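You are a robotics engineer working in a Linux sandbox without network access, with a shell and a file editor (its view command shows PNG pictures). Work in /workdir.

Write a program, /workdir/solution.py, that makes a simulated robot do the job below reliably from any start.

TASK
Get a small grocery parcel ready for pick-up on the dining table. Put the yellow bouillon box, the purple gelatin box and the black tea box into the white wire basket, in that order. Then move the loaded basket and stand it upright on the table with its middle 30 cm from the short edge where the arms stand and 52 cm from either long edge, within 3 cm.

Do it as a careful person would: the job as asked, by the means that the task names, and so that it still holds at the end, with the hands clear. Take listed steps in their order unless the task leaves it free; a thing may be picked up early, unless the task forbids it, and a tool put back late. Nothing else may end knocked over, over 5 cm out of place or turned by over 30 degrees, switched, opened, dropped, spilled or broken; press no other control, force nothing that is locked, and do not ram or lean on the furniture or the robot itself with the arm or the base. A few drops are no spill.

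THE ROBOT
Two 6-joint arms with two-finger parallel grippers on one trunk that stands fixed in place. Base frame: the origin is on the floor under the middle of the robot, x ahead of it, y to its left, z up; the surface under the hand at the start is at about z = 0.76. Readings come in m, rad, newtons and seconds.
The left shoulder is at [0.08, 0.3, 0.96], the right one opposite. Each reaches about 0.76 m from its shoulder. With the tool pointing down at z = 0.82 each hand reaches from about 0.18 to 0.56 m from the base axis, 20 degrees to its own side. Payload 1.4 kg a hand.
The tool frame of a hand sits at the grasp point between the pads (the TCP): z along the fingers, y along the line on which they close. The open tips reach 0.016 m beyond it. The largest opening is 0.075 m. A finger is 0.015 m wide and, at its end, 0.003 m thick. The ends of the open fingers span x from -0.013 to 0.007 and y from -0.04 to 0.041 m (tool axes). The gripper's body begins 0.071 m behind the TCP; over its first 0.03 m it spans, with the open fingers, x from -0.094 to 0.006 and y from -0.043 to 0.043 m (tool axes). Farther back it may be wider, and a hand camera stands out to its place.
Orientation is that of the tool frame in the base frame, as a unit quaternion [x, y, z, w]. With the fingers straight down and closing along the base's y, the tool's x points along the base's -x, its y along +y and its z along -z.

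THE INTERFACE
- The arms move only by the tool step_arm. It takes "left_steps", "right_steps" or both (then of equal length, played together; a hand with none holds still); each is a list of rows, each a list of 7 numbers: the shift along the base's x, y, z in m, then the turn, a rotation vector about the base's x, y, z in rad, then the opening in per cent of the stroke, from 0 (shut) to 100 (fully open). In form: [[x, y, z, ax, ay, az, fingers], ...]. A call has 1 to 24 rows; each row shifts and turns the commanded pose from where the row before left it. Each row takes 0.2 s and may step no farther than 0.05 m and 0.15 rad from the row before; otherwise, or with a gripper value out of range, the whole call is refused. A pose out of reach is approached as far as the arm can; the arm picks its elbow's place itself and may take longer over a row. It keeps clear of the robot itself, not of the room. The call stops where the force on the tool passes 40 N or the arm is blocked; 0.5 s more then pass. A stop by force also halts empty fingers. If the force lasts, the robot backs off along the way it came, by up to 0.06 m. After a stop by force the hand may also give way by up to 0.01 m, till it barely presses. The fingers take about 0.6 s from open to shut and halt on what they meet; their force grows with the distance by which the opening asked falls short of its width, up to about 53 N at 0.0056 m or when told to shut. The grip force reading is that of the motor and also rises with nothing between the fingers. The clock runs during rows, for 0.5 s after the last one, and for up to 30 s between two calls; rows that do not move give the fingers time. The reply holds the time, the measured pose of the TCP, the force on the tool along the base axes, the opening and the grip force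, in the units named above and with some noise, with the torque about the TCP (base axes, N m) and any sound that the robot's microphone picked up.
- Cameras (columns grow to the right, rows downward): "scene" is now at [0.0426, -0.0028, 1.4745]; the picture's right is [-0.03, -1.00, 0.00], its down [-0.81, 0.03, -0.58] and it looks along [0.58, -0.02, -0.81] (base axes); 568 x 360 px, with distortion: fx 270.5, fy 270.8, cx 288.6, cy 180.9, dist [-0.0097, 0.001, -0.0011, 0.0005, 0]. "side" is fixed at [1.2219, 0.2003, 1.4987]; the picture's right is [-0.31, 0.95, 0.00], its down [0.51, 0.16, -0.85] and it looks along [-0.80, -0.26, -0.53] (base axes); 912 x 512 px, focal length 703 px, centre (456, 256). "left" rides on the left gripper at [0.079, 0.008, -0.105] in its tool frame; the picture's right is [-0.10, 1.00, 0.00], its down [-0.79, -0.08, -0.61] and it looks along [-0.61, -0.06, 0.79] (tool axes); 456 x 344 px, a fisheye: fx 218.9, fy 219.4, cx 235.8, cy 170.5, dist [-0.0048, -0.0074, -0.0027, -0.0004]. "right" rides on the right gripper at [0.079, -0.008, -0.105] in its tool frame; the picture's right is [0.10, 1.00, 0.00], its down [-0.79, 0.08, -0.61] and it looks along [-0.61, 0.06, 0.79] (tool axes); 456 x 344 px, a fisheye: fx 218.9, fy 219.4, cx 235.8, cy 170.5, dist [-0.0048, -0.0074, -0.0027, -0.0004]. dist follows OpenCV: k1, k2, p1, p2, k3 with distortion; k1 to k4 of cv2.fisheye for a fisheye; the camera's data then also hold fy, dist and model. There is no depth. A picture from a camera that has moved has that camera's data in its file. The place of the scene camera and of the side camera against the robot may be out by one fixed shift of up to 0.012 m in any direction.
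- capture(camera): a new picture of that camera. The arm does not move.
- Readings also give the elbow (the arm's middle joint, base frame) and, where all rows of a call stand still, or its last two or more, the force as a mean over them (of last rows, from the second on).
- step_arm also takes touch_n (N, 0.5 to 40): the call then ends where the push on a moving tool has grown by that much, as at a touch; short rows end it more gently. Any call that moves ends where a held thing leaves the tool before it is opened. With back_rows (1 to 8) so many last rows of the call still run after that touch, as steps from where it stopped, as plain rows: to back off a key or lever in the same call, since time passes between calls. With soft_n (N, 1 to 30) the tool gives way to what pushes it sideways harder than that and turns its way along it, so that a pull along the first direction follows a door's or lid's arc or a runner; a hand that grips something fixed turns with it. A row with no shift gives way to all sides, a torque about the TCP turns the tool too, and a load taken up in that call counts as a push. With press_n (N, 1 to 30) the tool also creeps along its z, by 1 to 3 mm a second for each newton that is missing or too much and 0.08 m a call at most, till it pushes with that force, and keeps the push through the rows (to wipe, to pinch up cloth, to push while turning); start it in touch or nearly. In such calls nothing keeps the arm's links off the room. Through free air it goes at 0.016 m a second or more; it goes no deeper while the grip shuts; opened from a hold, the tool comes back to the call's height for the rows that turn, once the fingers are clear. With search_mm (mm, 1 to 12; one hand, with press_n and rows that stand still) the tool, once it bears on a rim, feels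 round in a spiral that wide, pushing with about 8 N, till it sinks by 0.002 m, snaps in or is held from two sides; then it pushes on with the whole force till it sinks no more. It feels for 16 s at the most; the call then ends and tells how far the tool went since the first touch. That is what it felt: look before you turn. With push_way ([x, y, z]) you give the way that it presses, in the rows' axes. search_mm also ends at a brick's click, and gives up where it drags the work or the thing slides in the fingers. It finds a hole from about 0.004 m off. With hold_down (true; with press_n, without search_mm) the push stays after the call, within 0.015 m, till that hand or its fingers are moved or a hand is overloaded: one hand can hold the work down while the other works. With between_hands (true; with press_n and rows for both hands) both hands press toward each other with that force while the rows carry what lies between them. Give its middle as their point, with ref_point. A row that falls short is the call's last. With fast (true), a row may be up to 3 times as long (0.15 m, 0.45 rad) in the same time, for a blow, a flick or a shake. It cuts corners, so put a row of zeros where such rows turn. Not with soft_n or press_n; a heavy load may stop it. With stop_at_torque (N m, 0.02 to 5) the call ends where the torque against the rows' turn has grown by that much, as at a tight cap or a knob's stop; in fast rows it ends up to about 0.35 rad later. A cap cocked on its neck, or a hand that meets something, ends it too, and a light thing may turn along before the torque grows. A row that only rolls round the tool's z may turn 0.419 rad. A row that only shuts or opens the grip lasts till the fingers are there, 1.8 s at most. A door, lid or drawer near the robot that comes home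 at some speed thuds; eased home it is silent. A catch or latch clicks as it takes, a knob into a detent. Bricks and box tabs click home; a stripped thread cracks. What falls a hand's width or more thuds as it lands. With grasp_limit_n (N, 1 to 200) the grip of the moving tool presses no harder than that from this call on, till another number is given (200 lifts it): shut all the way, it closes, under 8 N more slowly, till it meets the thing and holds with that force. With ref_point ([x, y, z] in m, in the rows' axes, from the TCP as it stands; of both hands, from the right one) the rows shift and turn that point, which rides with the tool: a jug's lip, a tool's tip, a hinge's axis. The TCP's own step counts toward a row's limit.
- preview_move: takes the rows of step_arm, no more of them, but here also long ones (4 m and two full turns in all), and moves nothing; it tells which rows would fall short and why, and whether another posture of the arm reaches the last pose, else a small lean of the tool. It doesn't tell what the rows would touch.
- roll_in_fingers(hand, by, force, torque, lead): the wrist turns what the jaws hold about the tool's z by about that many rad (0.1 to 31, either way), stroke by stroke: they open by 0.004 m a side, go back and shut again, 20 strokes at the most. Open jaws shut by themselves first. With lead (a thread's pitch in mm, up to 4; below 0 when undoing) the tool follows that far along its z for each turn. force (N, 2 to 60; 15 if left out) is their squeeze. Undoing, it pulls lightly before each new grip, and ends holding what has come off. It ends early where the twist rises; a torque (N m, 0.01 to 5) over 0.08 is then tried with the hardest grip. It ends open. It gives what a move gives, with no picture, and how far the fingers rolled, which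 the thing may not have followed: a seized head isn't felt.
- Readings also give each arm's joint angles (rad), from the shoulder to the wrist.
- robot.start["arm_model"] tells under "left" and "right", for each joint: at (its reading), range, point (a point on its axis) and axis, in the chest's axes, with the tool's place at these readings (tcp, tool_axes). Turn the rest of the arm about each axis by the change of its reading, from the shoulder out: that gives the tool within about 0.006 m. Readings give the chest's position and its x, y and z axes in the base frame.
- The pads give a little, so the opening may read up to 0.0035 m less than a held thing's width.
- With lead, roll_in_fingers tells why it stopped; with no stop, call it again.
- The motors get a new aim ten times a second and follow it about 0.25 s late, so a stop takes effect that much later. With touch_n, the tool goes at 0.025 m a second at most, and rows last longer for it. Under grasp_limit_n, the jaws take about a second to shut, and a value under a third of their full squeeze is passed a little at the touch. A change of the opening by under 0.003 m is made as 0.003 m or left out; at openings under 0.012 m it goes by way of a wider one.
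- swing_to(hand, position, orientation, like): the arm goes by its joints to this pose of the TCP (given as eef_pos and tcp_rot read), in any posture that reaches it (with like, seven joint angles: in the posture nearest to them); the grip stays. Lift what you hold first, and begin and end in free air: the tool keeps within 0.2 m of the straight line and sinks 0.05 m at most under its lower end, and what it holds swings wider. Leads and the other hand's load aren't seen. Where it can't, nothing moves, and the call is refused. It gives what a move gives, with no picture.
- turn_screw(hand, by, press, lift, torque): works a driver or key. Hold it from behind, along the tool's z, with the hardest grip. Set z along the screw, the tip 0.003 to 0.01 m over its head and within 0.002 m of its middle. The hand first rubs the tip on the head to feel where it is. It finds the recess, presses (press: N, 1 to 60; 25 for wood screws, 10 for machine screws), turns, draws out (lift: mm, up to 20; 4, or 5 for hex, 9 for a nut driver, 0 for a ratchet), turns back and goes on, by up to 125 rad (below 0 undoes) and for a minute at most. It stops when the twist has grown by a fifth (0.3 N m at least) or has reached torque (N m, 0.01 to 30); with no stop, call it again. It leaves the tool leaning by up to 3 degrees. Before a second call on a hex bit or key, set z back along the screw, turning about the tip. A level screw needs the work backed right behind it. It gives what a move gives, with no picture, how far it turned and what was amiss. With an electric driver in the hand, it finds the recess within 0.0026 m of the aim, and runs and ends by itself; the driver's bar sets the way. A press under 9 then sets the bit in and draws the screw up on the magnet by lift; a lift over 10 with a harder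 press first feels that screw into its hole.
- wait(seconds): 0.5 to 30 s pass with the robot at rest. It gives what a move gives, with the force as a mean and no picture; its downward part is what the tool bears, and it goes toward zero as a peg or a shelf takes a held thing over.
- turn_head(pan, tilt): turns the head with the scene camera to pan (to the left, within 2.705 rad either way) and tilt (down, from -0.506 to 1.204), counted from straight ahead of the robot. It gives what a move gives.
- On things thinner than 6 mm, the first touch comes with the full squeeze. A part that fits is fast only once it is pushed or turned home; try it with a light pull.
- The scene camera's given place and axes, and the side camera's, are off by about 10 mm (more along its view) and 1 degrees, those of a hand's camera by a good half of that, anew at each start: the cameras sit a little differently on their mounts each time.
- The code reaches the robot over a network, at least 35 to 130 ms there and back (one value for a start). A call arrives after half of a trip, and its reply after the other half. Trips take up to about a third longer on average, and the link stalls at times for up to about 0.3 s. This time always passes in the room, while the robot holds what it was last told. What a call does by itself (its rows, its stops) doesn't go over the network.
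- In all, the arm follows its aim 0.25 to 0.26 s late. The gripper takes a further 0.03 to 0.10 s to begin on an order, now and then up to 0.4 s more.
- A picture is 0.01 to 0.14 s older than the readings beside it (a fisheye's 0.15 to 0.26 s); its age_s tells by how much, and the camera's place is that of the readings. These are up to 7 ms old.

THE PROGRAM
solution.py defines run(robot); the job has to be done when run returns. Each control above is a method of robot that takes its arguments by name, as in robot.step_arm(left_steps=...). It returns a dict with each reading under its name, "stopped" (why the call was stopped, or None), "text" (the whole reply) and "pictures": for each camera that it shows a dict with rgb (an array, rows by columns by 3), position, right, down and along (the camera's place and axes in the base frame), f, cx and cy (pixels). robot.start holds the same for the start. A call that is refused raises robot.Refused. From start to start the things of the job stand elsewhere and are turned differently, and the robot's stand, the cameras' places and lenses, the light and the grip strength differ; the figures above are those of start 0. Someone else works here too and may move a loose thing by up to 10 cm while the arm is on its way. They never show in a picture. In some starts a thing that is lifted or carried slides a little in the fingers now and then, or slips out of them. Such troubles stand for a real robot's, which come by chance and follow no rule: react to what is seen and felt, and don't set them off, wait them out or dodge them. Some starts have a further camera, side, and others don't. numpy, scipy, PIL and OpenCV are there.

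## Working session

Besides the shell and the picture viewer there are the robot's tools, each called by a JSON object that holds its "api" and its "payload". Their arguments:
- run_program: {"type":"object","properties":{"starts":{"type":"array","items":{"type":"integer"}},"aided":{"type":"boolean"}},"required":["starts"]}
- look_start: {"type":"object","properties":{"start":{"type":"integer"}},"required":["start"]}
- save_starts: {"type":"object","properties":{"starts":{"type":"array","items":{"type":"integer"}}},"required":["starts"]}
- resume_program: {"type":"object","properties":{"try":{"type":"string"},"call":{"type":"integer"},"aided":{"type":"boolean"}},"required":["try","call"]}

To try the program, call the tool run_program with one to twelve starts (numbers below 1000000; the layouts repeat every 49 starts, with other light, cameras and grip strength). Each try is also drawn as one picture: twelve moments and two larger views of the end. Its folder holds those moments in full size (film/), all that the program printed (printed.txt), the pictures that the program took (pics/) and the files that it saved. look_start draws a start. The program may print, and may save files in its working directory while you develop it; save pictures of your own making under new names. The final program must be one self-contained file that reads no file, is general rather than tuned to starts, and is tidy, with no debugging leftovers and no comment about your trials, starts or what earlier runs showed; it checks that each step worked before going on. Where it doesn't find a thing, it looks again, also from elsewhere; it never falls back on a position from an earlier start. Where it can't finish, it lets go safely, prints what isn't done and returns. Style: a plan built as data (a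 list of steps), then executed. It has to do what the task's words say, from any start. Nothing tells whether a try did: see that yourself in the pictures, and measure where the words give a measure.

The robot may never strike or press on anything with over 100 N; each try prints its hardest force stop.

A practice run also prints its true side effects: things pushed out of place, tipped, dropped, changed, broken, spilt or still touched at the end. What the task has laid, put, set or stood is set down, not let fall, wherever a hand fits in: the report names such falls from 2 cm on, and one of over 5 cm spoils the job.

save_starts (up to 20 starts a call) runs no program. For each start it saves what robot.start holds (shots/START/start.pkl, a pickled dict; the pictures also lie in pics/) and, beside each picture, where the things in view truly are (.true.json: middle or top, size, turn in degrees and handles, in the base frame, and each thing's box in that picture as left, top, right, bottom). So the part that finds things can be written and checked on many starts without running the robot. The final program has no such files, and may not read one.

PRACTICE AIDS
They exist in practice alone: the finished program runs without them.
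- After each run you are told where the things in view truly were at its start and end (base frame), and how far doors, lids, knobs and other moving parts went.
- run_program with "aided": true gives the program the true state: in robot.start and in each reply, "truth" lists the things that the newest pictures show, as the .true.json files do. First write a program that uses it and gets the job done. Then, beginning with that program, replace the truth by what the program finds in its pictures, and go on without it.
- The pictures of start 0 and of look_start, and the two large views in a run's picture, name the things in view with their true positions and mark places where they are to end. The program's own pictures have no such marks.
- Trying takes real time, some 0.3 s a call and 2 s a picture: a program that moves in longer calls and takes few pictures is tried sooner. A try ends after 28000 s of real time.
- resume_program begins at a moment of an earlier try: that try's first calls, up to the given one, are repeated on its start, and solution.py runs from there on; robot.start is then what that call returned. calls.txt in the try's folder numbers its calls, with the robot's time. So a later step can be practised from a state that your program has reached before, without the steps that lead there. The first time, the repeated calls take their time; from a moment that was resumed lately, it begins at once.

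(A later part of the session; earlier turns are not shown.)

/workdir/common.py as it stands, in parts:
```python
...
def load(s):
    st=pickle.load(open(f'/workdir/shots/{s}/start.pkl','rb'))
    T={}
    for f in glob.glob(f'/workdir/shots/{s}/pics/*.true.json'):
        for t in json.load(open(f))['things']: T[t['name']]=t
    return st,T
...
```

```bash
cd /workdir; cut -c1-190 runs/012_start0/notes.txt | grep -v ' look ' | head -170
```

```text
4  relocate True (0.494,0.086,0.760,0)
41     search scene q0.38 (0.526,0.345,0.798,89)
41   SEARCH scene bou True (0.526,0.345,0.796,89) [0.085 0.024 0.072] true(0.525,0.343,0.796,-93) t0
43   sight left bou  q0.45 l0.76 s0.59 v1.00 exp (0.526,0.345,0.796,89) got (0.522,0.342,0.799,88) d6 true(0.525,0.343,0.796,-93) t0 
43     search scene q0.37 (0.460,-0.386,0.800,25)
43   SEARCH scene gel True (0.460,-0.386,0.797,25) [0.085 0.03  0.075] true(0.461,-0.387,0.797,25) t0
46   sight right gel  q0.51 l0.75 s0.67 v1.00 exp (0.460,-0.386,0.797,25) got (0.455,-0.388,0.801,26) d6 true(0.461,-0.387,0.797,25) t0 
46     search scene q0.16 (0.619,-0.252,0.797,41)
46     search scene q0.16 (0.541,-0.052,0.802,-1)
46     search scene q0.11 (0.338,0.048,0.793,-90)
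46     search scene q0.05 (0.828,-0.644,0.821,-135)
46   SEARCH scene tea True (0.619,-0.252,0.797,41) [0.12  0.065 0.075] true(0.694,-0.309,0.797,40) t0
48   sight right tea  q0.03 l0.18 s0.15 v1.00 exp (0.619,-0.252,0.797,41) got (0.633,-0.297,0.795,42)  true(0.694,-0.309,0.797,40) t0 FAIL
48     search right q0.42 (0.694,-0.309,0.796,40)
48   SEARCH right tea True (0.694,-0.309,0.797,40) [0.12  0.065 0.075] true(0.694,-0.309,0.797,40) t0
51   sight left bou  q0.47 l0.73 s0.64 v1.00 exp (0.522,0.342,0.796,88) got (0.521,0.342,0.801,89) d5 true(0.525,0.343,0.796,-93) t0 
51 TRANSFER bou left c5.6 tilt 28 askew [0. 0. 0.] (0.531,-0.032,0.802,89)
52    fingers [('l', 0.052, np.float64(2.0))]
55   sight left bou  q0.47 l0.70 s0.68 v1.00 exp (0.521,0.342,0.796,89) got (0.523,0.344,0.798,89) d3 true(0.525,0.343,0.796,-93) t0 
61   sight left bou  q0.46 l0.59 s0.77 v1.00 exp (0.523,0.344,0.796,89) got (0.522,0.344,0.799,88) d7 true(0.525,0.343,0.796,-93) t0 
68    fingers [('l', 0.0234, np.float64(3.6))]
71   sight left bou held q0.39 l0.58 s0.67 v0.97 exp (0.520,0.343,0.833,88) got (0.520,0.341,0.830,87) d33 true(0.521,0.343,0.835,-92) t1 
71 NEWPUT [0.72411385] (0.531,-0.031,0.802,89) (0.530,-0.026,0.802,90)
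74   sight left bou held q0.38 l0.58 s0.65 v0.93 exp (0.546,0.032,0.936,94) got (0.547,0.033,0.934,94) d23 true(0.546,0.035,0.941,-84) t1 
74 NEWPUT [1.59251962] (0.530,-0.032,0.802,89) (0.525,-0.026,0.802,89)
77   sight left bou held q0.37 l0.58 s0.63 v0.93 exp (0.546,0.032,0.932,94) got (0.547,0.033,0.933,94) d4 true(0.546,0.035,0.941,-84) t1 
83   sight left bou held q0.38 l0.58 s0.65 v0.93 exp (0.523,-0.025,0.843,89) got (0.524,-0.025,0.843,89) d4 true(0.523,-0.024,0.851,-90) t8 
84    lower [np.float64(-0.7)]
86    lowered [np.float64(9.0)]
87    fingers [('l', 0.0394, np.float64(8.0))]
89   sight left bou  q0.37 l0.60 s0.62 v1.00 exp (0.524,-0.026,0.802,89) got (0.525,-0.024,0.801,91) d11 true(0.527,-0.026,0.802,-89) t0 
89 put (0.531,-0.032,0.802,89) true(0.527,-0.026,0.802,-89) t0
92   sight scene bou  q0.37 l0.76 s0.49 v1.00 exp (0.526,-0.023,0.802,91) got (0.528,-0.022,0.803,91) d3 true(0.527,-0.026,0.802,-89) t0 
92   sight scene gel  q0.38 l0.56 s0.69 v1.00 exp (0.455,-0.388,0.797,26) got (0.460,-0.386,0.800,25) d5 true(0.461,-0.387,0.797,25) t0 
92   sight scene tea  q0.40 l0.65 s0.61 v1.00 exp (0.694,-0.309,0.797,40) got (0.692,-0.308,0.799,40) d3 true(0.694,-0.309,0.797,40) t0 
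93   sight scene bou  q0.37 l0.76 s0.48 v1.00 exp (0.526,-0.023,0.802,91) got (0.527,-0.023,0.803,91) d4 true(0.527,-0.026,0.802,-89) t0 
93   sight scene gel  q0.37 l0.56 s0.66 v1.00 exp (0.455,-0.388,0.797,26) got (0.460,-0.387,0.799,25) d5 true(0.461,-0.387,0.797,25) t0 
93   sight scene tea  q0.41 l0.66 s0.63 v1.00 exp (0.694,-0.309,0.797,40) got (0.693,-0.308,0.799,40) d3 true(0.694,-0.309,0.797,40) t0 
95   sight right gel  q0.46 l0.72 s0.63 v1.00 exp (0.455,-0.388,0.797,26) got (0.457,-0.385,0.801,25) d5 true(0.461,-0.387,0.797,25) t0 
95 TRANSFER gel right c6.6 tilt 54 askew [-1.  0.  1.] (0.530,0.184,0.803,65)
96    fingers [('r', 0.06, np.float64(1.6))]
99   sight right gel  q0.50 l0.74 s0.68 v1.00 exp (0.457,-0.385,0.797,25) got (0.457,-0.387,0.800,25) d3 true(0.461,-0.387,0.797,25) t0 
102   sight right gel  q0.62 l0.65 s0.94 v0.94 exp (0.457,-0.387,0.797,25) got (0.460,-0.388,0.796,26) d4 true(0.461,-0.387,0.797,25) t0 
108    fingers [('r', 0.0294, np.float64(1.1))]
111   sight right gel held q0.64 l0.68 s0.94 v1.00 exp (0.457,-0.386,0.837,25) got (0.456,-0.386,0.835,25) d3 true(0.456,-0.385,0.837,25) t3 
115   sight right gel held q0.63 l0.68 s0.93 v1.00 exp (0.539,0.176,0.962,61) got (0.539,0.176,0.961,61) d1 true(0.535,0.168,0.956,61) t8 
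121   sight right gel held q0.65 l0.69 s0.95 v1.00 exp (0.528,0.183,0.845,65) got (0.527,0.182,0.842,65) d5 true(0.522,0.171,0.838,65) t2 
122    lower [np.float64(5.1)]
122    lowered [np.float64(5.1)]
123    fingers [('r', 0.0464, np.float64(7.0))]
125   sight right gel  q0.60 l0.71 s0.85 v0.87 exp (0.530,0.184,0.803,65) got (0.530,0.184,0.807,65) d4 true(0.525,0.175,0.803,65) t0 
125 put (0.530,0.184,0.803,65) true(0.525,0.175,0.803,65) t0
128   sight scene bou  q0.39 l0.75 s0.52 v1.00 exp (0.526,-0.024,0.802,91) got (0.527,-0.023,0.804,91) d4 true(0.527,-0.026,0.802,-89) t0 
128   sight scene gel  q0.40 l0.68 s0.60 v0.97 exp (0.530,0.184,0.803,65) got (0.524,0.175,0.806,67) d14 true(0.525,0.175,0.803,65) t0 
128   sight scene tea  q0.41 l0.67 s0.62 v1.00 exp (0.694,-0.309,0.797,40) got (0.691,-0.308,0.799,40) d3 true(0.694,-0.309,0.797,40) t0 
129   sight scene bou  q0.36 l0.76 s0.48 v1.00 exp (0.526,-0.024,0.802,91) got (0.527,-0.023,0.803,91) d3 true(0.527,-0.026,0.802,-89) t0 
129   sight scene gel  q0.41 l0.68 s0.60 v0.98 exp (0.530,0.184,0.803,65) got (0.524,0.175,0.806,67) d12 true(0.525,0.175,0.803,65) t0 
129   sight scene tea  q0.41 l0.66 s0.62 v1.00 exp (0.694,-0.309,0.797,40) got (0.692,-0.308,0.799,40) d3 true(0.694,-0.309,0.797,40) t0 
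131   sight right tea  q0.38 l0.82 s0.46 v1.00 exp (0.694,-0.309,0.797,40) got (0.692,-0.306,0.798,39) d8 true(0.694,-0.309,0.797,40) t0 
131 CARRY (0.501,0.083,0.760,-0) (0.459,-0.003,0.760,3) [0.1, 0.0]
133    fingers [('l', 0.0394, np.float64(2.9)), ('r', 0.0406, np.float64(1.7))]
155    fingers [('l', 0.0064, np.float64(3.3)), ('r', 0.0057, np.float64(4.4))]
164    lower [np.float64(5.5), np.float64(5.6)]
164    lowered [np.float64(5.5), np.float64(5.6)]
165    fingers [('l', 0.0403, np.float64(3.9)), ('r', 0.0397, np.float64(6.6))]
170   sight scene bou  q0.49 l0.73 s0.68 v1.00 exp (0.488,-0.109,0.802,93) got (0.489,-0.111,0.805,92) d4 true(0.489,-0.111,0.802,-87) t0 
170   sight scene gel  q0.39 l0.65 s0.59 v1.00 exp (0.484,0.099,0.803,67) got (0.479,0.091,0.807,69) d10 true(0.48,0.089,0.803,67) t0 
170   sight scene tea  q0.42 l0.68 s0.62 v1.00 exp (0.692,-0.306,0.797,39) got (0.692,-0.308,0.799,40) d3 true(0.694,-0.309,0.797,40) t0 
172   sight right tea  q0.45 l0.79 s0.58 v1.00 exp (0.692,-0.306,0.797,39) got (0.693,-0.308,0.796,40) d12 true(0.694,-0.309,0.797,40) t0 
172 TRANSFER tea right c3.3 detour tilt 58 askew [ 0. -0.  0.] (0.431,-0.386,0.797,-83)
173    fingers [('r', 0.0747, np.float64(2.7))]
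176   sight right tea  q0.38 l0.93 s0.40 v0.99 exp (0.693,-0.308,0.797,40) got (0.698,-0.311,0.793,39) d13 true(0.694,-0.309,0.797,40) t0 
182   sight right tea  q0.66 l0.97 s0.68 v0.85 exp (0.698,-0.311,0.797,39) got (0.705,-0.306,0.791,42) d31 true(0.694,-0.309,0.797,40) t0 
182 TROUBLE the way is out of reach
185   sight scene bou  q0.46 l0.73 s0.62 v1.00 exp (0.488,-0.109,0.802,93) got (0.489,-0.111,0.805,93) d4 true(0.489,-0.111,0.802,-87) t0 
185   sight scene gel  q0.39 l0.66 s0.58 v0.99 exp (0.484,0.099,0.803,67) got (0.480,0.091,0.805,69) d10 true(0.48,0.089,0.803,67) t0 
185   sight scene tea  q0.43 l0.68 s0.63 v1.00 exp (0.705,-0.306,0.797,42) got (0.692,-0.308,0.799,40) d14 true(0.694,-0.309,0.797,40) t0 
187   sight right tea  q0.38 l0.74 s0.51 v0.99 exp (0.705,-0.306,0.797,42) got (0.694,-0.308,0.798,40) d11 true(0.694,-0.309,0.797,40) t0 
187 TRANSFER tea right c7.8 tilt 62 askew [ 0. -0.  0.] (0.440,-0.013,0.803,78)
188    fingers [('r', 0.0747, np.float64(2.9))]
191   sight right tea  q0.36 l0.77 s0.46 v0.72 exp (0.694,-0.308,0.797,40) got (0.697,-0.310,0.798,40) d4 true(0.694,-0.309,0.797,40) t0 
197   sight right tea  q1.00 l1.16 s0.86 v0.65 exp (0.697,-0.310,0.797,40) got (0.724,-0.312,0.794,42) d28 true(0.694,-0.309,0.797,40) t0 
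197 TROUBLE things are not seen where they were
200   sight scene bou  q0.44 l0.72 s0.60 v1.00 exp (0.488,-0.109,0.802,93) got (0.489,-0.111,0.805,92) d4 true(0.489,-0.111,0.802,-87) t0 
200   sight scene gel  q0.40 l0.66 s0.60 v0.99 exp (0.484,0.099,0.803,67) got (0.480,0.091,0.806,69) d10 true(0.48,0.089,0.803,67) t0 
200   sight scene tea  q0.44 l0.68 s0.64 v1.00 exp (0.724,-0.312,0.797,42) got (0.694,-0.309,0.797,40) d31 true(0.694,-0.309,0.797,40) t0 
202   sight right tea  q0.34 l0.71 s0.49 v1.00 exp (0.694,-0.309,0.797,40) got (0.669,-0.308,0.790,41) d26 true(0.694,-0.309,0.797,40) t0 
202 TRANSFER tea right c5.1 tilt 56 askew [0. 0. 0.] (0.448,-0.014,0.803,72)
203    fingers [('r', 0.0747, np.float64(4.7))]
206   sight right tea  q0.35 l0.80 s0.44 v0.92 exp (0.669,-0.308,0.797,41) got (0.704,-0.311,0.792,39) d35 true(0.694,-0.309,0.797,40) t0 
206 TROUBLE things are not seen where they were
209   sight scene bou  q0.46 l0.73 s0.62 v1.00 exp (0.488,-0.109,0.802,93) got (0.490,-0.111,0.804,92) d4 true(0.489,-0.111,0.802,-87) t0 
209   sight scene gel  q0.40 l0.66 s0.61 v0.99 exp (0.484,0.099,0.803,67) got (0.480,0.091,0.805,69) d10 true(0.48,0.089,0.803,67) t0 
209   sight scene tea  q0.43 l0.68 s0.63 v1.00 exp (0.704,-0.311,0.797,39) got (0.692,-0.308,0.798,41) d12 true(0.694,-0.309,0.797,40) t0 
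211   sight right tea  q0.33 l0.89 s0.37 v0.99 exp (0.704,-0.311,0.797,39) got (0.696,-0.310,0.797,40) d17 true(0.694,-0.309,0.797,40) t0 
211 TRANSFER tea right c3.6 detour tilt 58 askew [0. 0. 0.] (0.449,-0.391,0.797,72)
212    fingers [('r', 0.0747, np.float64(2.2))]
215   sight right tea  q0.42 l0.92 s0.46 v0.74 exp (0.696,-0.310,0.797,40) got (0.700,-0.309,0.793,40) d7 true(0.694,-0.309,0.797,40) t0 
217 TROUBLE stopped in row 2 (right hand): the arm was blocked; the commanded pose is now the measured one
220   sight scene bou  q0.47 l0.74 s0.64 v1.00 exp (0.489,-0.109,0.802,93) got (0.489,-0.111,0.805,93) d4 true(0.489,-0.111,0.802,-87) t0 
220   sight scene gel  q0.40 l0.66 s0.61 v0.99 exp (0.484,0.099,0.803,67) got (0.480,0.090,0.805,69) d10 true(0.48,0.089,0.803,67) t0 
220   sight scene tea  q0.44 l0.69 s0.64 v1.00 exp (0.700,-0.309,0.797,40) got (0.692,-0.308,0.798,40) d8 true(0.694,-0.309,0.797,40) t0 
222   sight right tea  q0.44 l0.83 s0.53 v0.90 exp (0.700,-0.309,0.797,40) got (0.699,-0.309,0.797,40) d5 true(0.694,-0.309,0.797,40) t0 
222 TRANSFER tea right c1.6 detour tilt 58 askew [0. 0. 0.] (0.484,-0.397,0.797,55)
223    fingers [('r', 0.0747, np.float64(17.4))]
226   sight right tea  q0.48 l0.85 s0.56 v0.88 exp (0.699,-0.309,0.797,40) got (0.698,-0.311,0.796,40) d7 true(0.694,-0.309,0.797,40) t0 
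232   sight right tea  q0.46 l0.94 s0.49 v0.81 exp (0.698,-0.311,0.797,40) got (0.705,-0.312,0.800,37) d18 true(0.694,-0.309,0.797,40) t0 
241    fingers [('r', 0.0641, np.float64(5.6))]
244   sight right tea held q0.71 l1.02 s0.69 v1.00 exp (0.702,-0.311,0.830,36) got (0.702,-0.313,0.826,38) d10 true(0.691,-0.313,0.825,39) t1 
247   sight right tea held q0.69 l1.06 s0.64 v1.00 exp (0.592,-0.381,0.831,48) got (0.591,-0.381,0.826,48) d21 true(0.568,-0.372,0.806,50) t4 
247 NEWPUT [31.37760737] (0.484,-0.397,0.797,55) (0.504,-0.399,0.797,59)
253   sight right tea held q0.64 l1.06 s0.60 v1.00 exp (0.503,-0.399,0.845,59) got (0.506,-0.399,0.845,59) d3 true(0.505,-0.4,0.846,61) t0 
254    lower [np.float64(6.3)]
254    lowered [np.float64(6.3)]
255    fingers [('r', 0.0747, np.float64(5.4))]
257   sight right tea  q0.49 l0.97 s0.51 v0.79 exp (0.504,-0.399,0.797,59) got (0.506,-0.400,0.796,60) d4 true(0.506,-0.4,0.797,60) t0 
257 put (0.484,-0.397,0.797,55) true(0.506,-0.4,0.797,60) t0
259   sight scene bou  q0.46 l0.73 s0.62 v1.00 exp (0.488,-0.109,0.802,93) got (0.490,-0.111,0.805,92) d4 true(0.489,-0.111,0.802,-87) t0 
259   sight scene gel  q0.39 l0.67 s0.59 v0.99 exp (0.484,0.099,0.803,67) got (0.480,0.090,0.806,69) d10 true(0.48,0.089,0.803,67) t0 
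259   sight scene tea  q0.54 l0.68 s0.80 v1.00 exp (0.506,-0.400,0.797,60) got (0.507,-0.401,0.796,60) d2 true(0.506,-0.4,0.797,60) t0 
261   sight right tea  q0.45 l0.90 s0.50 v1.00 exp (0.506,-0.400,0.797,60) got (0.505,-0.400,0.794,60) d5 true(0.506,-0.4,0.797,60) t0 
261 TRANSFER tea right c2.2 tilt 2 askew [0. 0. 0.] (0.437,-0.001,0.803,-60)
262    fingers [('r', 0.0747, np.float64(12.2))]
265   sight right tea  q0.46 l0.91 s0.50 v1.00 exp (0.505,-0.400,0.797,60) got (0.507,-0.399,0.793,61) d5 true(0.506,-0.4,0.797,60) t0 
269   sight right tea  q0.29 l0.75 s0.39 v1.00 exp (0.507,-0.399,0.797,61) got (0.512,-0.394,0.791,60) d9 true(0.506,-0.4,0.797,60) t0 
277    fingers [('r', 0.0635, np.float64(0.5))]
280   sight right tea held q0.47 l0.82 s0.57 v0.97 exp (0.513,-0.394,0.835,60) got (0.512,-0.397,0.831,60) d13 true(0.503,-0.4,0.834,60) t1 
284   sight right tea held q0.40 l0.65 s0.61 v0.99 exp (0.456,-0.009,0.971,-46) got (0.456,-0.006,0.969,-47) d19 true(0.45,-0.006,0.968,-46) t19 
284 NEWPUT [0.89006082] (0.438,-0.001,0.803,-60) (0.435,-0.000,0.803,-63)
287   sight right tea held q0.40 l0.65 s0.62 v0.98 exp (0.456,-0.006,0.969,-47) got (0.456,-0.007,0.968,-47) d3 true(0.45,-0.006,0.968,-46) t19 
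293   sight right tea held q0.29 l0.47 s0.62 v0.99 exp (0.437,0.000,0.855,-63) got (0.437,0.000,0.855,-63) d2 true(0.433,0.0,0.855,-63) t3 
294    lower [np.float64(14.9)]
294    lowered [np.float64(14.9)]
295    fingers [('r', 0.0745, np.float64(14.0))]
297   sight right tea  q0.51 l0.99 s0.52 v1.00 exp (0.436,0.001,0.803,-63) got (0.438,0.006,0.802,-62) d7 true(0.435,0.002,0.803,-62) t0 
297 put (0.437,-0.001,0.803,-60) true(0.435,0.002,0.803,-62) t0
300   sight scene bou  q0.36 l0.71 s0.51 v1.00 exp (0.489,-0.108,0.802,93) got (0.490,-0.111,0.804,92) d6 true(0.489,-0.111,0.802,-87) t0 
300   sight scene gel  q0.39 l0.64 s0.61 v0.83 exp (0.485,0.100,0.803,67) got (0.481,0.091,0.805,69) d11 true(0.48,0.089,0.803,67) t0 
300   sight scene tea  q0.53 l0.93 s0.57 v0.76 exp (0.437,0.005,0.803,-62) got (0.436,0.003,0.803,-63) d4 true(0.435,0.002,0.803,-62) t0 
301   sight scene bou  q0.39 l0.70 s0.55 v1.00 exp (0.489,-0.109,0.802,93) got (0.490,-0.111,0.804,92) d4 true(0.489,-0.111,0.802,-87) t0 
301   sight scene gel  q0.40 l0.63 s0.63 v0.82 exp (0.484,0.099,0.803,67) got (0.481,0.091,0.805,69) d12 true(0.48,0.089,0.803,67) t0 
301   sight scene tea  q0.54 l0.93 s0.58 v0.76 exp (0.437,0.005,0.803,-62) got (0.436,0.003,0.803,-63) d4 true(0.435,0.002,0.803,-62) t0 
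301 CARRY (0.460,-0.003,0.760,2) (0.643,-0.072,0.760,2) [0.1, 0.3]
302    fingers [('l', 0.0403, np.float64(2.7)), ('r', 0.0416, np.float64(10.9))]
324    fingers [('l', 0.0087, np.float64(0.8)), ('r', 0.0058, np.float64(2.6))]
333    lower [np.float64(5.9), np.float64(4.9)]
333    lowered [np.float64(5.9), np.float64(4.9)]
334    fingers [('l', 0.0405, np.float64(6.9)), ('r', 0.0398, np.float64(2.5))]
339   sight scene bou  q0.59 l0.76 s0.78 v0.73 exp (0.671,-0.177,0.802,92) got (0.674,-0.180,0.802,91) d6 true(0.672,-0.179,0.802,-88) t0 
339   sight scene gel  q0.40 l0.63 s0.63 v0.69 exp (0.668,0.031,0.803,67) got (0.664,0.023,0.805,68) d9 true(0.664,0.022,0.803,66) t0 
339   sight scene tea  q0.46 l0.83 s0.55 v0.65 exp (0.620,-0.063,0.803,-62) got (0.620,-0.065,0.803,-62) d2 true(0.619,-0.065,0.803,-62) t0 
339 table (0.643,-0.072,0.760,0) basket (0.643,-0.071,0.760,2) packed ['bou', 'gel', 'tea'] cpu 74
```

View /workdir/runs/012_start0/film.png

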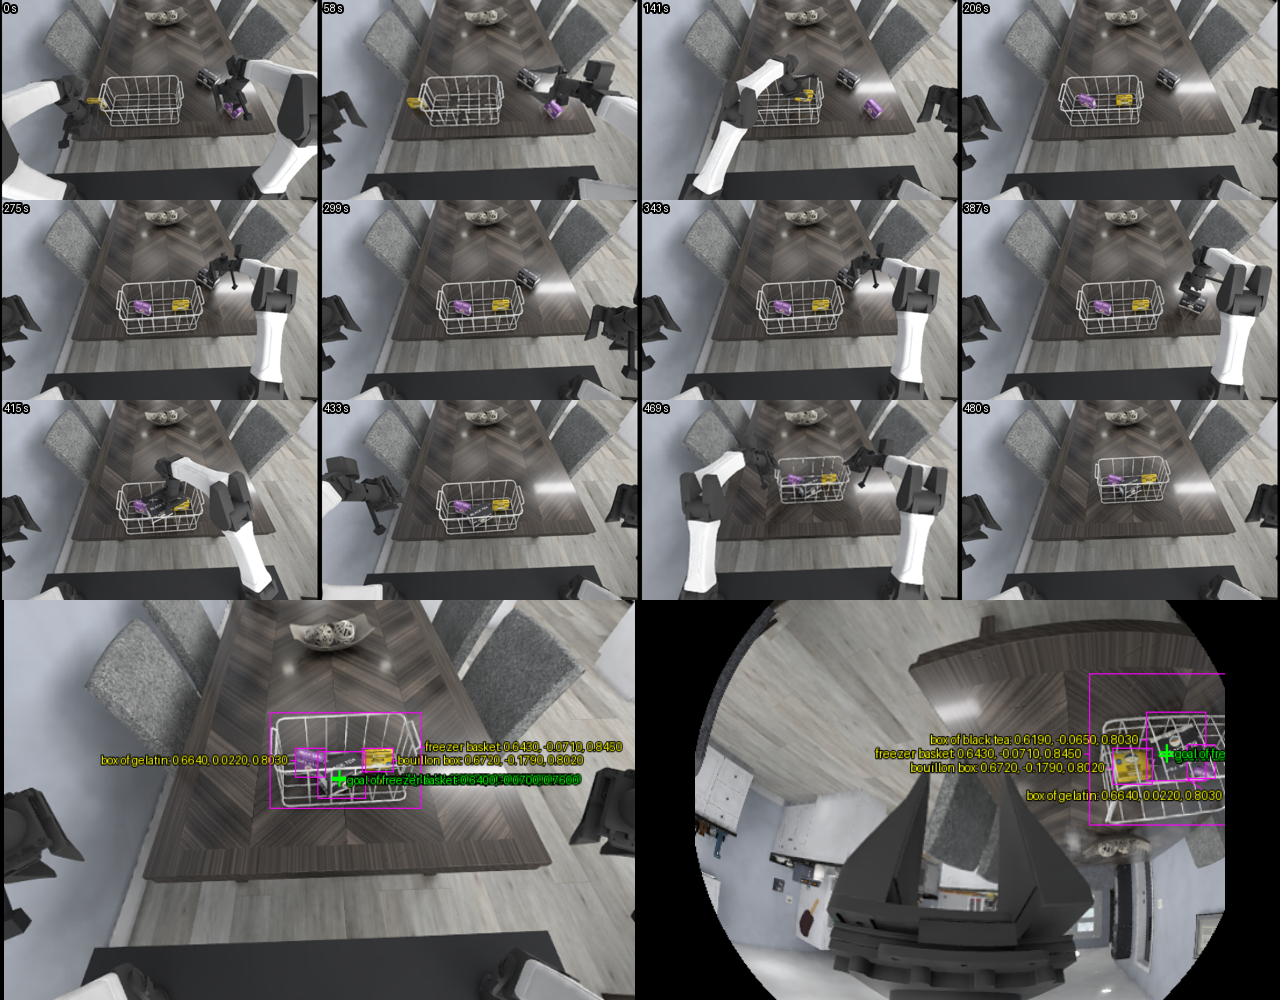

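```bash
cd /workdir; ls -l --time-style=full-iso runs/012_start0 runs/012_start1 | cut -c30-; grep -v ' look \|sight scene\|fingers' runs/012_start1/notes.txt | cut -c1-170 | sed 's/np.float64//g'; cat m1.py common.py
```

```text
6828 1970-01-01 00:00:00.000000000 +0000 calls.txt
4096 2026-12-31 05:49:57.767367028 +0000 film
2639 1970-01-01 00:00:00.000000000 +0000 film.png
3434 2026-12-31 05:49:08.447364670 +0000 log.pkl
3687 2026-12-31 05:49:08.395364668 +0000 notes.txt
2288 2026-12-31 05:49:07.828277360 +0000 pics
 475 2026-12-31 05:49:08.395364668 +0000 printed.txt
4058 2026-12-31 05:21:05.280190032 +0000 solution.py
4566 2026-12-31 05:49:08.452765621 +0000 states.pkl



4809 1970-01-01 00:00:00.000000000 +0000 calls.txt
4096 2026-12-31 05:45:29.275354192 +0000 film
8429 1970-01-01 00:00:00.000000000 +0000 film.png
5052 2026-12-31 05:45:05.231353043 +0000 log.pkl
6049 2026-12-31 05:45:05.187353041 +0000 notes.txt
2288 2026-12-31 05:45:04.671329108 +0000 pics
 174 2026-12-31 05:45:05.187353041 +0000 printed.txt
4058 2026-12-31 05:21:10.259208671 +0000 solution.py
1699 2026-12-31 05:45:05.237431292 +0000 states.pkl
4  relocate True (0.505,0.119,0.760,-0)
41     search scene q0.40 (0.470,0.420,0.798,32)
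41   SEARCH scene bou True (0.470,0.420,0.796,32) [0.085 0.024 0.072] true(0.468,0.423,0.796,-146) t0
43   sight left bou  q0.42 l0.58 s0.73 v1.00 exp (0.470,0.420,0.796,32) got (0.467,0.423,0.799,34) d9 true(0.468,0.423,0.796,-146) t0 
43     search scene q0.35 (0.415,-0.313,0.799,66)
43   SEARCH scene gel True (0.415,-0.313,0.797,66) [0.085 0.03  0.075] true(0.412,-0.31,0.797,66) t0
46   sight right gel  q0.48 l0.77 s0.62 v1.00 exp (0.415,-0.313,0.797,66) got (0.411,-0.310,0.802,67) d7 true(0.412,-0.31,0.797,66) t0 
46     search scene q0.16 (0.557,-0.008,0.804,-2)
46     search scene q0.16 (0.557,-0.009,0.804,-3)
46     search scene q0.11 (0.345,0.076,0.793,-90)
46     search scene q0.04 (0.793,-0.516,0.819,56)
46   SEARCH scene tea True (0.557,-0.008,0.803,-2) [0.12  0.065 0.075] true(0.54,-0.327,0.797,51) t0
48   sight right tea  q0.04 l0.32 s0.14 v0.72 exp (0.558,-0.007,0.803,-2) got (0.530,0.013,0.805,18)  true(0.54,-0.327,0.797,51) t0 FAIL
48     search right q0.09 (0.525,0.318,0.799,62)
48     search right q0.15 (0.415,0.322,0.798,82)
48     search right q0.10 (0.581,0.068,0.791,89)
48     search right q0.12 (0.517,0.304,0.826,177)
48   SEARCH right tea False   true(0.54,-0.327,0.797,51) t0
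50   sight right tea  q0.09 l0.45 s0.20 v0.73 exp (0.558,-0.009,0.803,-2) got (0.561,0.021,0.811,37)  true(0.54,-0.327,0.797,51) t0 FAIL
50     search right q0.22 (0.449,0.040,0.819,1)
50     search right q0.07 (0.563,0.438,0.798,179)
50     search right q0.19 (0.462,0.063,0.802,0)
50     search right q0.03 (0.645,0.045,0.820,142)
50   SEARCH right tea True (0.449,0.040,0.803,1) [0.12  0.065 0.075] true(0.54,-0.327,0.797,51) t0
53   sight left bou  q0.39 l0.58 s0.67 v1.00 exp (0.467,0.423,0.796,34) got (0.467,0.420,0.798,34) d3 true(0.468,0.423,0.796,-146) t0 
53 TRANSFER bou left c4.3 tilt 5 askew [ 0. -0.  0.] (0.510,0.138,0.802,81)
57   sight left bou  q0.43 l0.60 s0.73 v1.00 exp (0.467,0.420,0.796,34) got (0.468,0.423,0.797,34) d3 true(0.468,0.423,0.796,-146) t0 
60   sight left bou  q0.44 l0.60 s0.74 v1.00 exp (0.468,0.423,0.796,34) got (0.467,0.424,0.798,34) d3 true(0.468,0.423,0.796,-146) t0 
71   sight left bou held q0.51 l0.75 s0.68 v0.98 exp (0.465,0.423,0.836,34) got (0.468,0.424,0.835,32) d10 true(0.466,0.424,0.836,-146) t1 
74   sight left bou held q0.56 l0.71 s0.78 v0.97 exp (0.550,0.198,0.930,88) got (0.552,0.200,0.920,87) d10 true(0.549,0.203,0.922,-91) t11 
80   sight left bou held q0.51 l0.71 s0.72 v0.97 exp (0.510,0.138,0.846,81) got (0.511,0.140,0.837,80) d10 true(0.508,0.143,0.837,-99) t1 
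81    lower [(7.7)]
81    lowered [(7.7)]
84   sight left bou  q0.44 l0.60 s0.74 v1.00 exp (0.510,0.138,0.802,81) got (0.513,0.139,0.804,81) d4 true(0.511,0.142,0.802,-99) t0 
84 put (0.510,0.138,0.802,81) true(0.511,0.142,0.802,-99) t0
86     search scene q0.17 (0.542,-0.009,0.803,-1)
86     search scene q0.16 (0.557,-0.009,0.804,-3)
86     search scene q0.12 (0.343,0.078,0.792,-92)
86     search scene q0.04 (0.792,-0.515,0.820,58)
86   SEARCH scene tea False   true(0.54,-0.327,0.797,51) t0
88   sight left tea  q0.09 l0.19 s0.45 v0.78 exp (0.449,0.041,0.803,1) got (0.461,0.036,0.788,0)  true(0.54,-0.327,0.797,51) t0 FAIL
88     search left q0.44 (0.544,-0.337,0.794,52)
88   SEARCH left tea True (0.544,-0.337,0.797,52) [0.12  0.065 0.075] true(0.54,-0.327,0.797,51) t0
92   sight right gel  q0.45 l0.75 s0.60 v1.00 exp (0.411,-0.310,0.797,67) got (0.410,-0.309,0.802,66) d5 true(0.412,-0.31,0.797,66) t0 
92 CARRY (0.502,0.130,0.760,0) (0.463,-0.002,0.760,1) [0.0, 0.0]
124    lower [(4.6), (3.5)]
125    lowered [(9.9), (9.4)]
133   sight right gel  q0.49 l0.77 s0.64 v1.00 exp (0.410,-0.309,0.797,66) got (0.411,-0.312,0.801,67) d4 true(0.412,-0.31,0.797,66) t0 
133 TRANSFER gel right c4.4 tilt 26 askew [ 0. -0.  0.] (0.437,0.096,0.803,81)
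137   sight right gel  q0.49 l0.77 s0.63 v1.00 exp (0.411,-0.312,0.797,67) got (0.412,-0.311,0.801,67) d4 true(0.412,-0.31,0.797,66) t0 
140   sight right gel  q0.71 l0.82 s0.86 v1.00 exp (0.412,-0.311,0.797,67) got (0.411,-0.314,0.798,66) d3 true(0.412,-0.31,0.797,66) t0 
147   sight right gel held q0.62 l0.67 s0.93 v1.00 exp (0.409,-0.313,0.840,66) got (0.409,-0.311,0.839,67) d5 true(0.409,-0.309,0.84,67) t1 
151   sight right gel held q0.59 l0.64 s0.92 v1.00 exp (0.418,0.083,0.961,86) got (0.417,0.086,0.960,87) d7 true(0.413,0.088,0.959,87) t6 
157   sight right gel held q0.62 l0.67 s0.92 v1.00 exp (0.435,0.096,0.846,81) got (0.435,0.098,0.845,81) d5 true(0.433,0.099,0.843,81) t1 
158    lower [(5.4)]
158    lowered [(5.4)]
161   sight right gel  q0.71 l0.78 s0.91 v1.00 exp (0.437,0.096,0.803,81) got (0.437,0.097,0.806,82) d5 true(0.435,0.099,0.803,81) t0 
161 put (0.437,0.096,0.803,81) true(0.435,0.099,0.803,81) t0
167   sight right tea  q0.37 l0.64 s0.58 v1.00 exp (0.544,-0.337,0.797,52) got (0.544,-0.330,0.791,52) d10 true(0.54,-0.327,0.797,51) t0 
167 TRANSFER tea right c2.2 tilt 4 askew [0. 0. 0.] (0.454,-0.099,0.803,2)
171   sight right tea  q0.37 l0.69 s0.53 v1.00 exp (0.544,-0.330,0.797,52) got (0.544,-0.331,0.791,53) d7 true(0.54,-0.327,0.797,51) t0 
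175   sight right tea  q0.67 l1.07 s0.62 v1.00 exp (0.544,-0.331,0.797,53) got (0.539,-0.330,0.793,51) d7 true(0.54,-0.327,0.797,51) t0 
183   sight right tea held q0.63 l0.98 s0.65 v0.99 exp (0.537,-0.330,0.835,51) got (0.537,-0.328,0.833,51) d3 true(0.537,-0.326,0.837,51) t1 
186   sight right tea held q0.45 l0.84 s0.54 v0.98 exp (0.448,-0.084,0.965,7) got (0.450,-0.081,0.959,8) d18 true(0.446,-0.083,0.963,7) t13 
186 NEWPUT [0.43384744] (0.454,-0.098,0.803,2) (0.454,-0.093,0.803,1)
189   sight right tea held q0.45 l0.83 s0.54 v0.98 exp (0.450,-0.081,0.959,8) got (0.450,-0.081,0.959,8) d1 true(0.446,-0.083,0.963,7) t13 
194   sight right tea held q0.51 l0.77 s0.66 v0.81 exp (0.455,-0.093,0.849,1) got (0.454,-0.093,0.850,1) d3 true(0.453,-0.094,0.853,1) t1 
195    lower [(2.9)]
197    lowered [(7.8)]
200   sight right tea  q0.67 l1.09 s0.62 v0.79 exp (0.454,-0.093,0.803,1) got (0.454,-0.093,0.801,1) d6 true(0.454,-0.093,0.803,1) t0 
200 put (0.454,-0.099,0.803,2) true(0.454,-0.093,0.803,1) t0
204 CARRY (0.465,-0.002,0.760,2) (0.643,0.025,0.760,2) [0.1, 0.2]
234    lower [(4.9), (3.0)]
235    lowered [(11.1), (9.3)]
241 table (0.643,0.025,0.760,0) basket (0.642,0.022,0.760,2) packed ['bou', 'gel', 'tea'] cpu 88
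from common import *
import sys
c,vs,log=views(sys.argv[1])
print([(v.i,v.camera) for v in vs])
sel=[v for v in vs if v.i in map(int,sys.argv[2].split(','))] if len(sys.argv)>2 else vs
ims=[]
for v in sel:
    im=v.rgb.astype(np.uint8).copy(); cv2.putText(im,f'{v.i} {v.camera}',(5,15),0,.5,(0,255,0),1); ims.append(im)
save('m.png',grid(ims,int(sys.argv[3]) if len(sys.argv)>3 else 4))
import json,glob,pickle,os,numpy as np,cv2
np.set_printoptions(precision=4,suppress=True,linewidth=170)
def load(s):
    st=pickle.load(open(f'/workdir/shots/{s}/start.pkl','rb'))
    T={}
    for f in glob.glob(f'/workdir/shots/{s}/pics/*.true.json'):
        for t in json.load(open(f))['things']: T[t['name']]=t
    return st,T
STARTS=sorted(int(x) for x in os.listdir('/workdir/shots'))
def save(name,rgb,k=1):
    if k!=1: rgb=cv2.resize(rgb,None,fx=k,fy=k,interpolation=cv2.INTER_CUBIC)
    cv2.imwrite('/workdir/v/'+name,rgb[:,:,::-1] if rgb.ndim==3 else rgb)
def grid(ims,cols):
    h=max(i.shape[0] for i in ims); w=max(i.shape[1] for i in ims)
    ims=[cv2.copyMakeBorder(i,0,h-i.shape[0],0,w-i.shape[1],0) for i in ims]
    while len(ims)%cols: ims.append(ims[0]*0)
    return np.vstack([np.hstack(ims[i:i+cols]) for i in range(0,len(ims),cols)])
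def views(run):
    from core import View,Calibration,SIDE
    log,state=pickle.load(open(f'/workdir/runs/{run}/log.pkl','rb')); c=Calibration(); c.state=state; out=[]
    for i,(name,k,r) in enumerate(log):
        if name!='capture': last=r; continue
        h=k['camera']; v=View(h,r['pictures'][h],np.delete(last[h+'_joint angles'],2) if h in SIDE else None)
        if h!='side': v.pose=c.camera(v)
        v.last=last; v.i=i; v.truth={t['name']:t for t in r.get('truth',[])}; out.append(v)
    return c,out,log
```

```bash
cd /workdir; python3 - <<'E'
import pickle,numpy as np
log,_=pickle.load(open('runs/012_start0/log.pkl','rb'))
for i in (216,217,218):
    n,k,r=log[i]; print(i,n,{a:(np.round(b,4).tolist() if len(b)<9 else len(b)) for a,b in k.items()} if n=='step_arm' else k); print(r['text'][:900]); print()
print(log[218][2].keys())
E
```

```text
216 step_arm {'right_steps': 10}
time_s: 322.3
left_eef_pos: [0.2405, 0.4005, 1.0424]
left_tcp_rot: [-0.245, 0.955, 0.043, 0.162]
left_wrist_force: [1.7, -0.2, 0.5]
left_wrist_torque: [0.02, -0.02, 0.05]
left_finger_gap: 0.0403
left_grip_force: 0.0
left_joint angles: [-0.506, -0.354, 0.0, 1.859, 1.3, 1.573, -0.003]
left_elbow: [-0.003, 0.265, 1.2081]
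right_eef_pos: [0.697, -0.3078, 0.8244]
right_tcp_rot: [-0.257, 0.862, 0.201, 0.387]
right_wrist_force: [11.7, -0.9, -2.3]
right_wrist_torque: [-0.06, 0.11, -0.03]
right_finger_gap: 0.0747
right_grip_force: 0.0
right_joint angles: [-0.15, 1.353, 0.0, 0.449, 0.688, 0.895, -0.492]
right_elbow: [0.335, -0.342, 1.017]
right joints allow a turn about the tool's z of: [0.0, -1.571]
chest position: [-0.0001, -0.0001, 0.9601]
chest axes: [[1.0, 0.0, 0.0], [0.0, 1.0, 0.0], [0.0, 0.0, 1.0]]
head pan, tilt: [-0.031, 0.948]

217 step_arm {'right_steps': [[0.0034, -0.0002, 0.0135, -0.0001, -0.0314, -0.0013, 100.0], [0.0, 0.0, 0.0, 0.0, 0.0, 0.0, 100.0]]}
time_s: 323.7
left_eef_pos: [0.2407, 0.4002, 1.0423]
left_tcp_rot: [-0.245, 0.955, 0.043, 0.162]
left_wrist_force: [-0.7, -0.6, -0.5]
left_wrist_torque: [0.03, -0.02, -0.02]
left_finger_gap: 0.0403
left_grip_force: 0.0
left_joint angles: [-0.504, -0.354, 0.0, 1.859, 1.3, 1.573, -0.003]
left_elbow: [-0.003, 0.265, 1.2081]
right_eef_pos: [0.709, -0.3083, 0.8615]
right_tcp_rot: [-0.263, 0.847, 0.19, 0.42]
right_wrist_force: [3.0, -0.7, 0.8]
right_wrist_torque: [-0.02, -0.03, 0.03]
right_finger_gap: 0.0747
right_grip_force: 0.0
right_joint angles: [-0.15, 1.3, 0.0, 0.445, 0.658, 0.89, -0.48]
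right_elbow: [0.331, -0.3411, 1.0309]
right joints allow a turn about the tool's z of: [0.0, -1.571]
chest position: [-0.0001, -0.0001, 0.9601]
chest axes: [[1.0, 0.0, 0.0], [0.0, 1.0, 0.0], [0.0, 0.0, 1.0]]
head pan, tilt: [-0.031, 0.948]
stops so far: 1
stopped in row 2 (right hand): the arm was blocke

218 capture {'camera': 'scene'}
taken

dict_keys(['stopped', 'text', 'taken', 'truth', 'pictures'])
```

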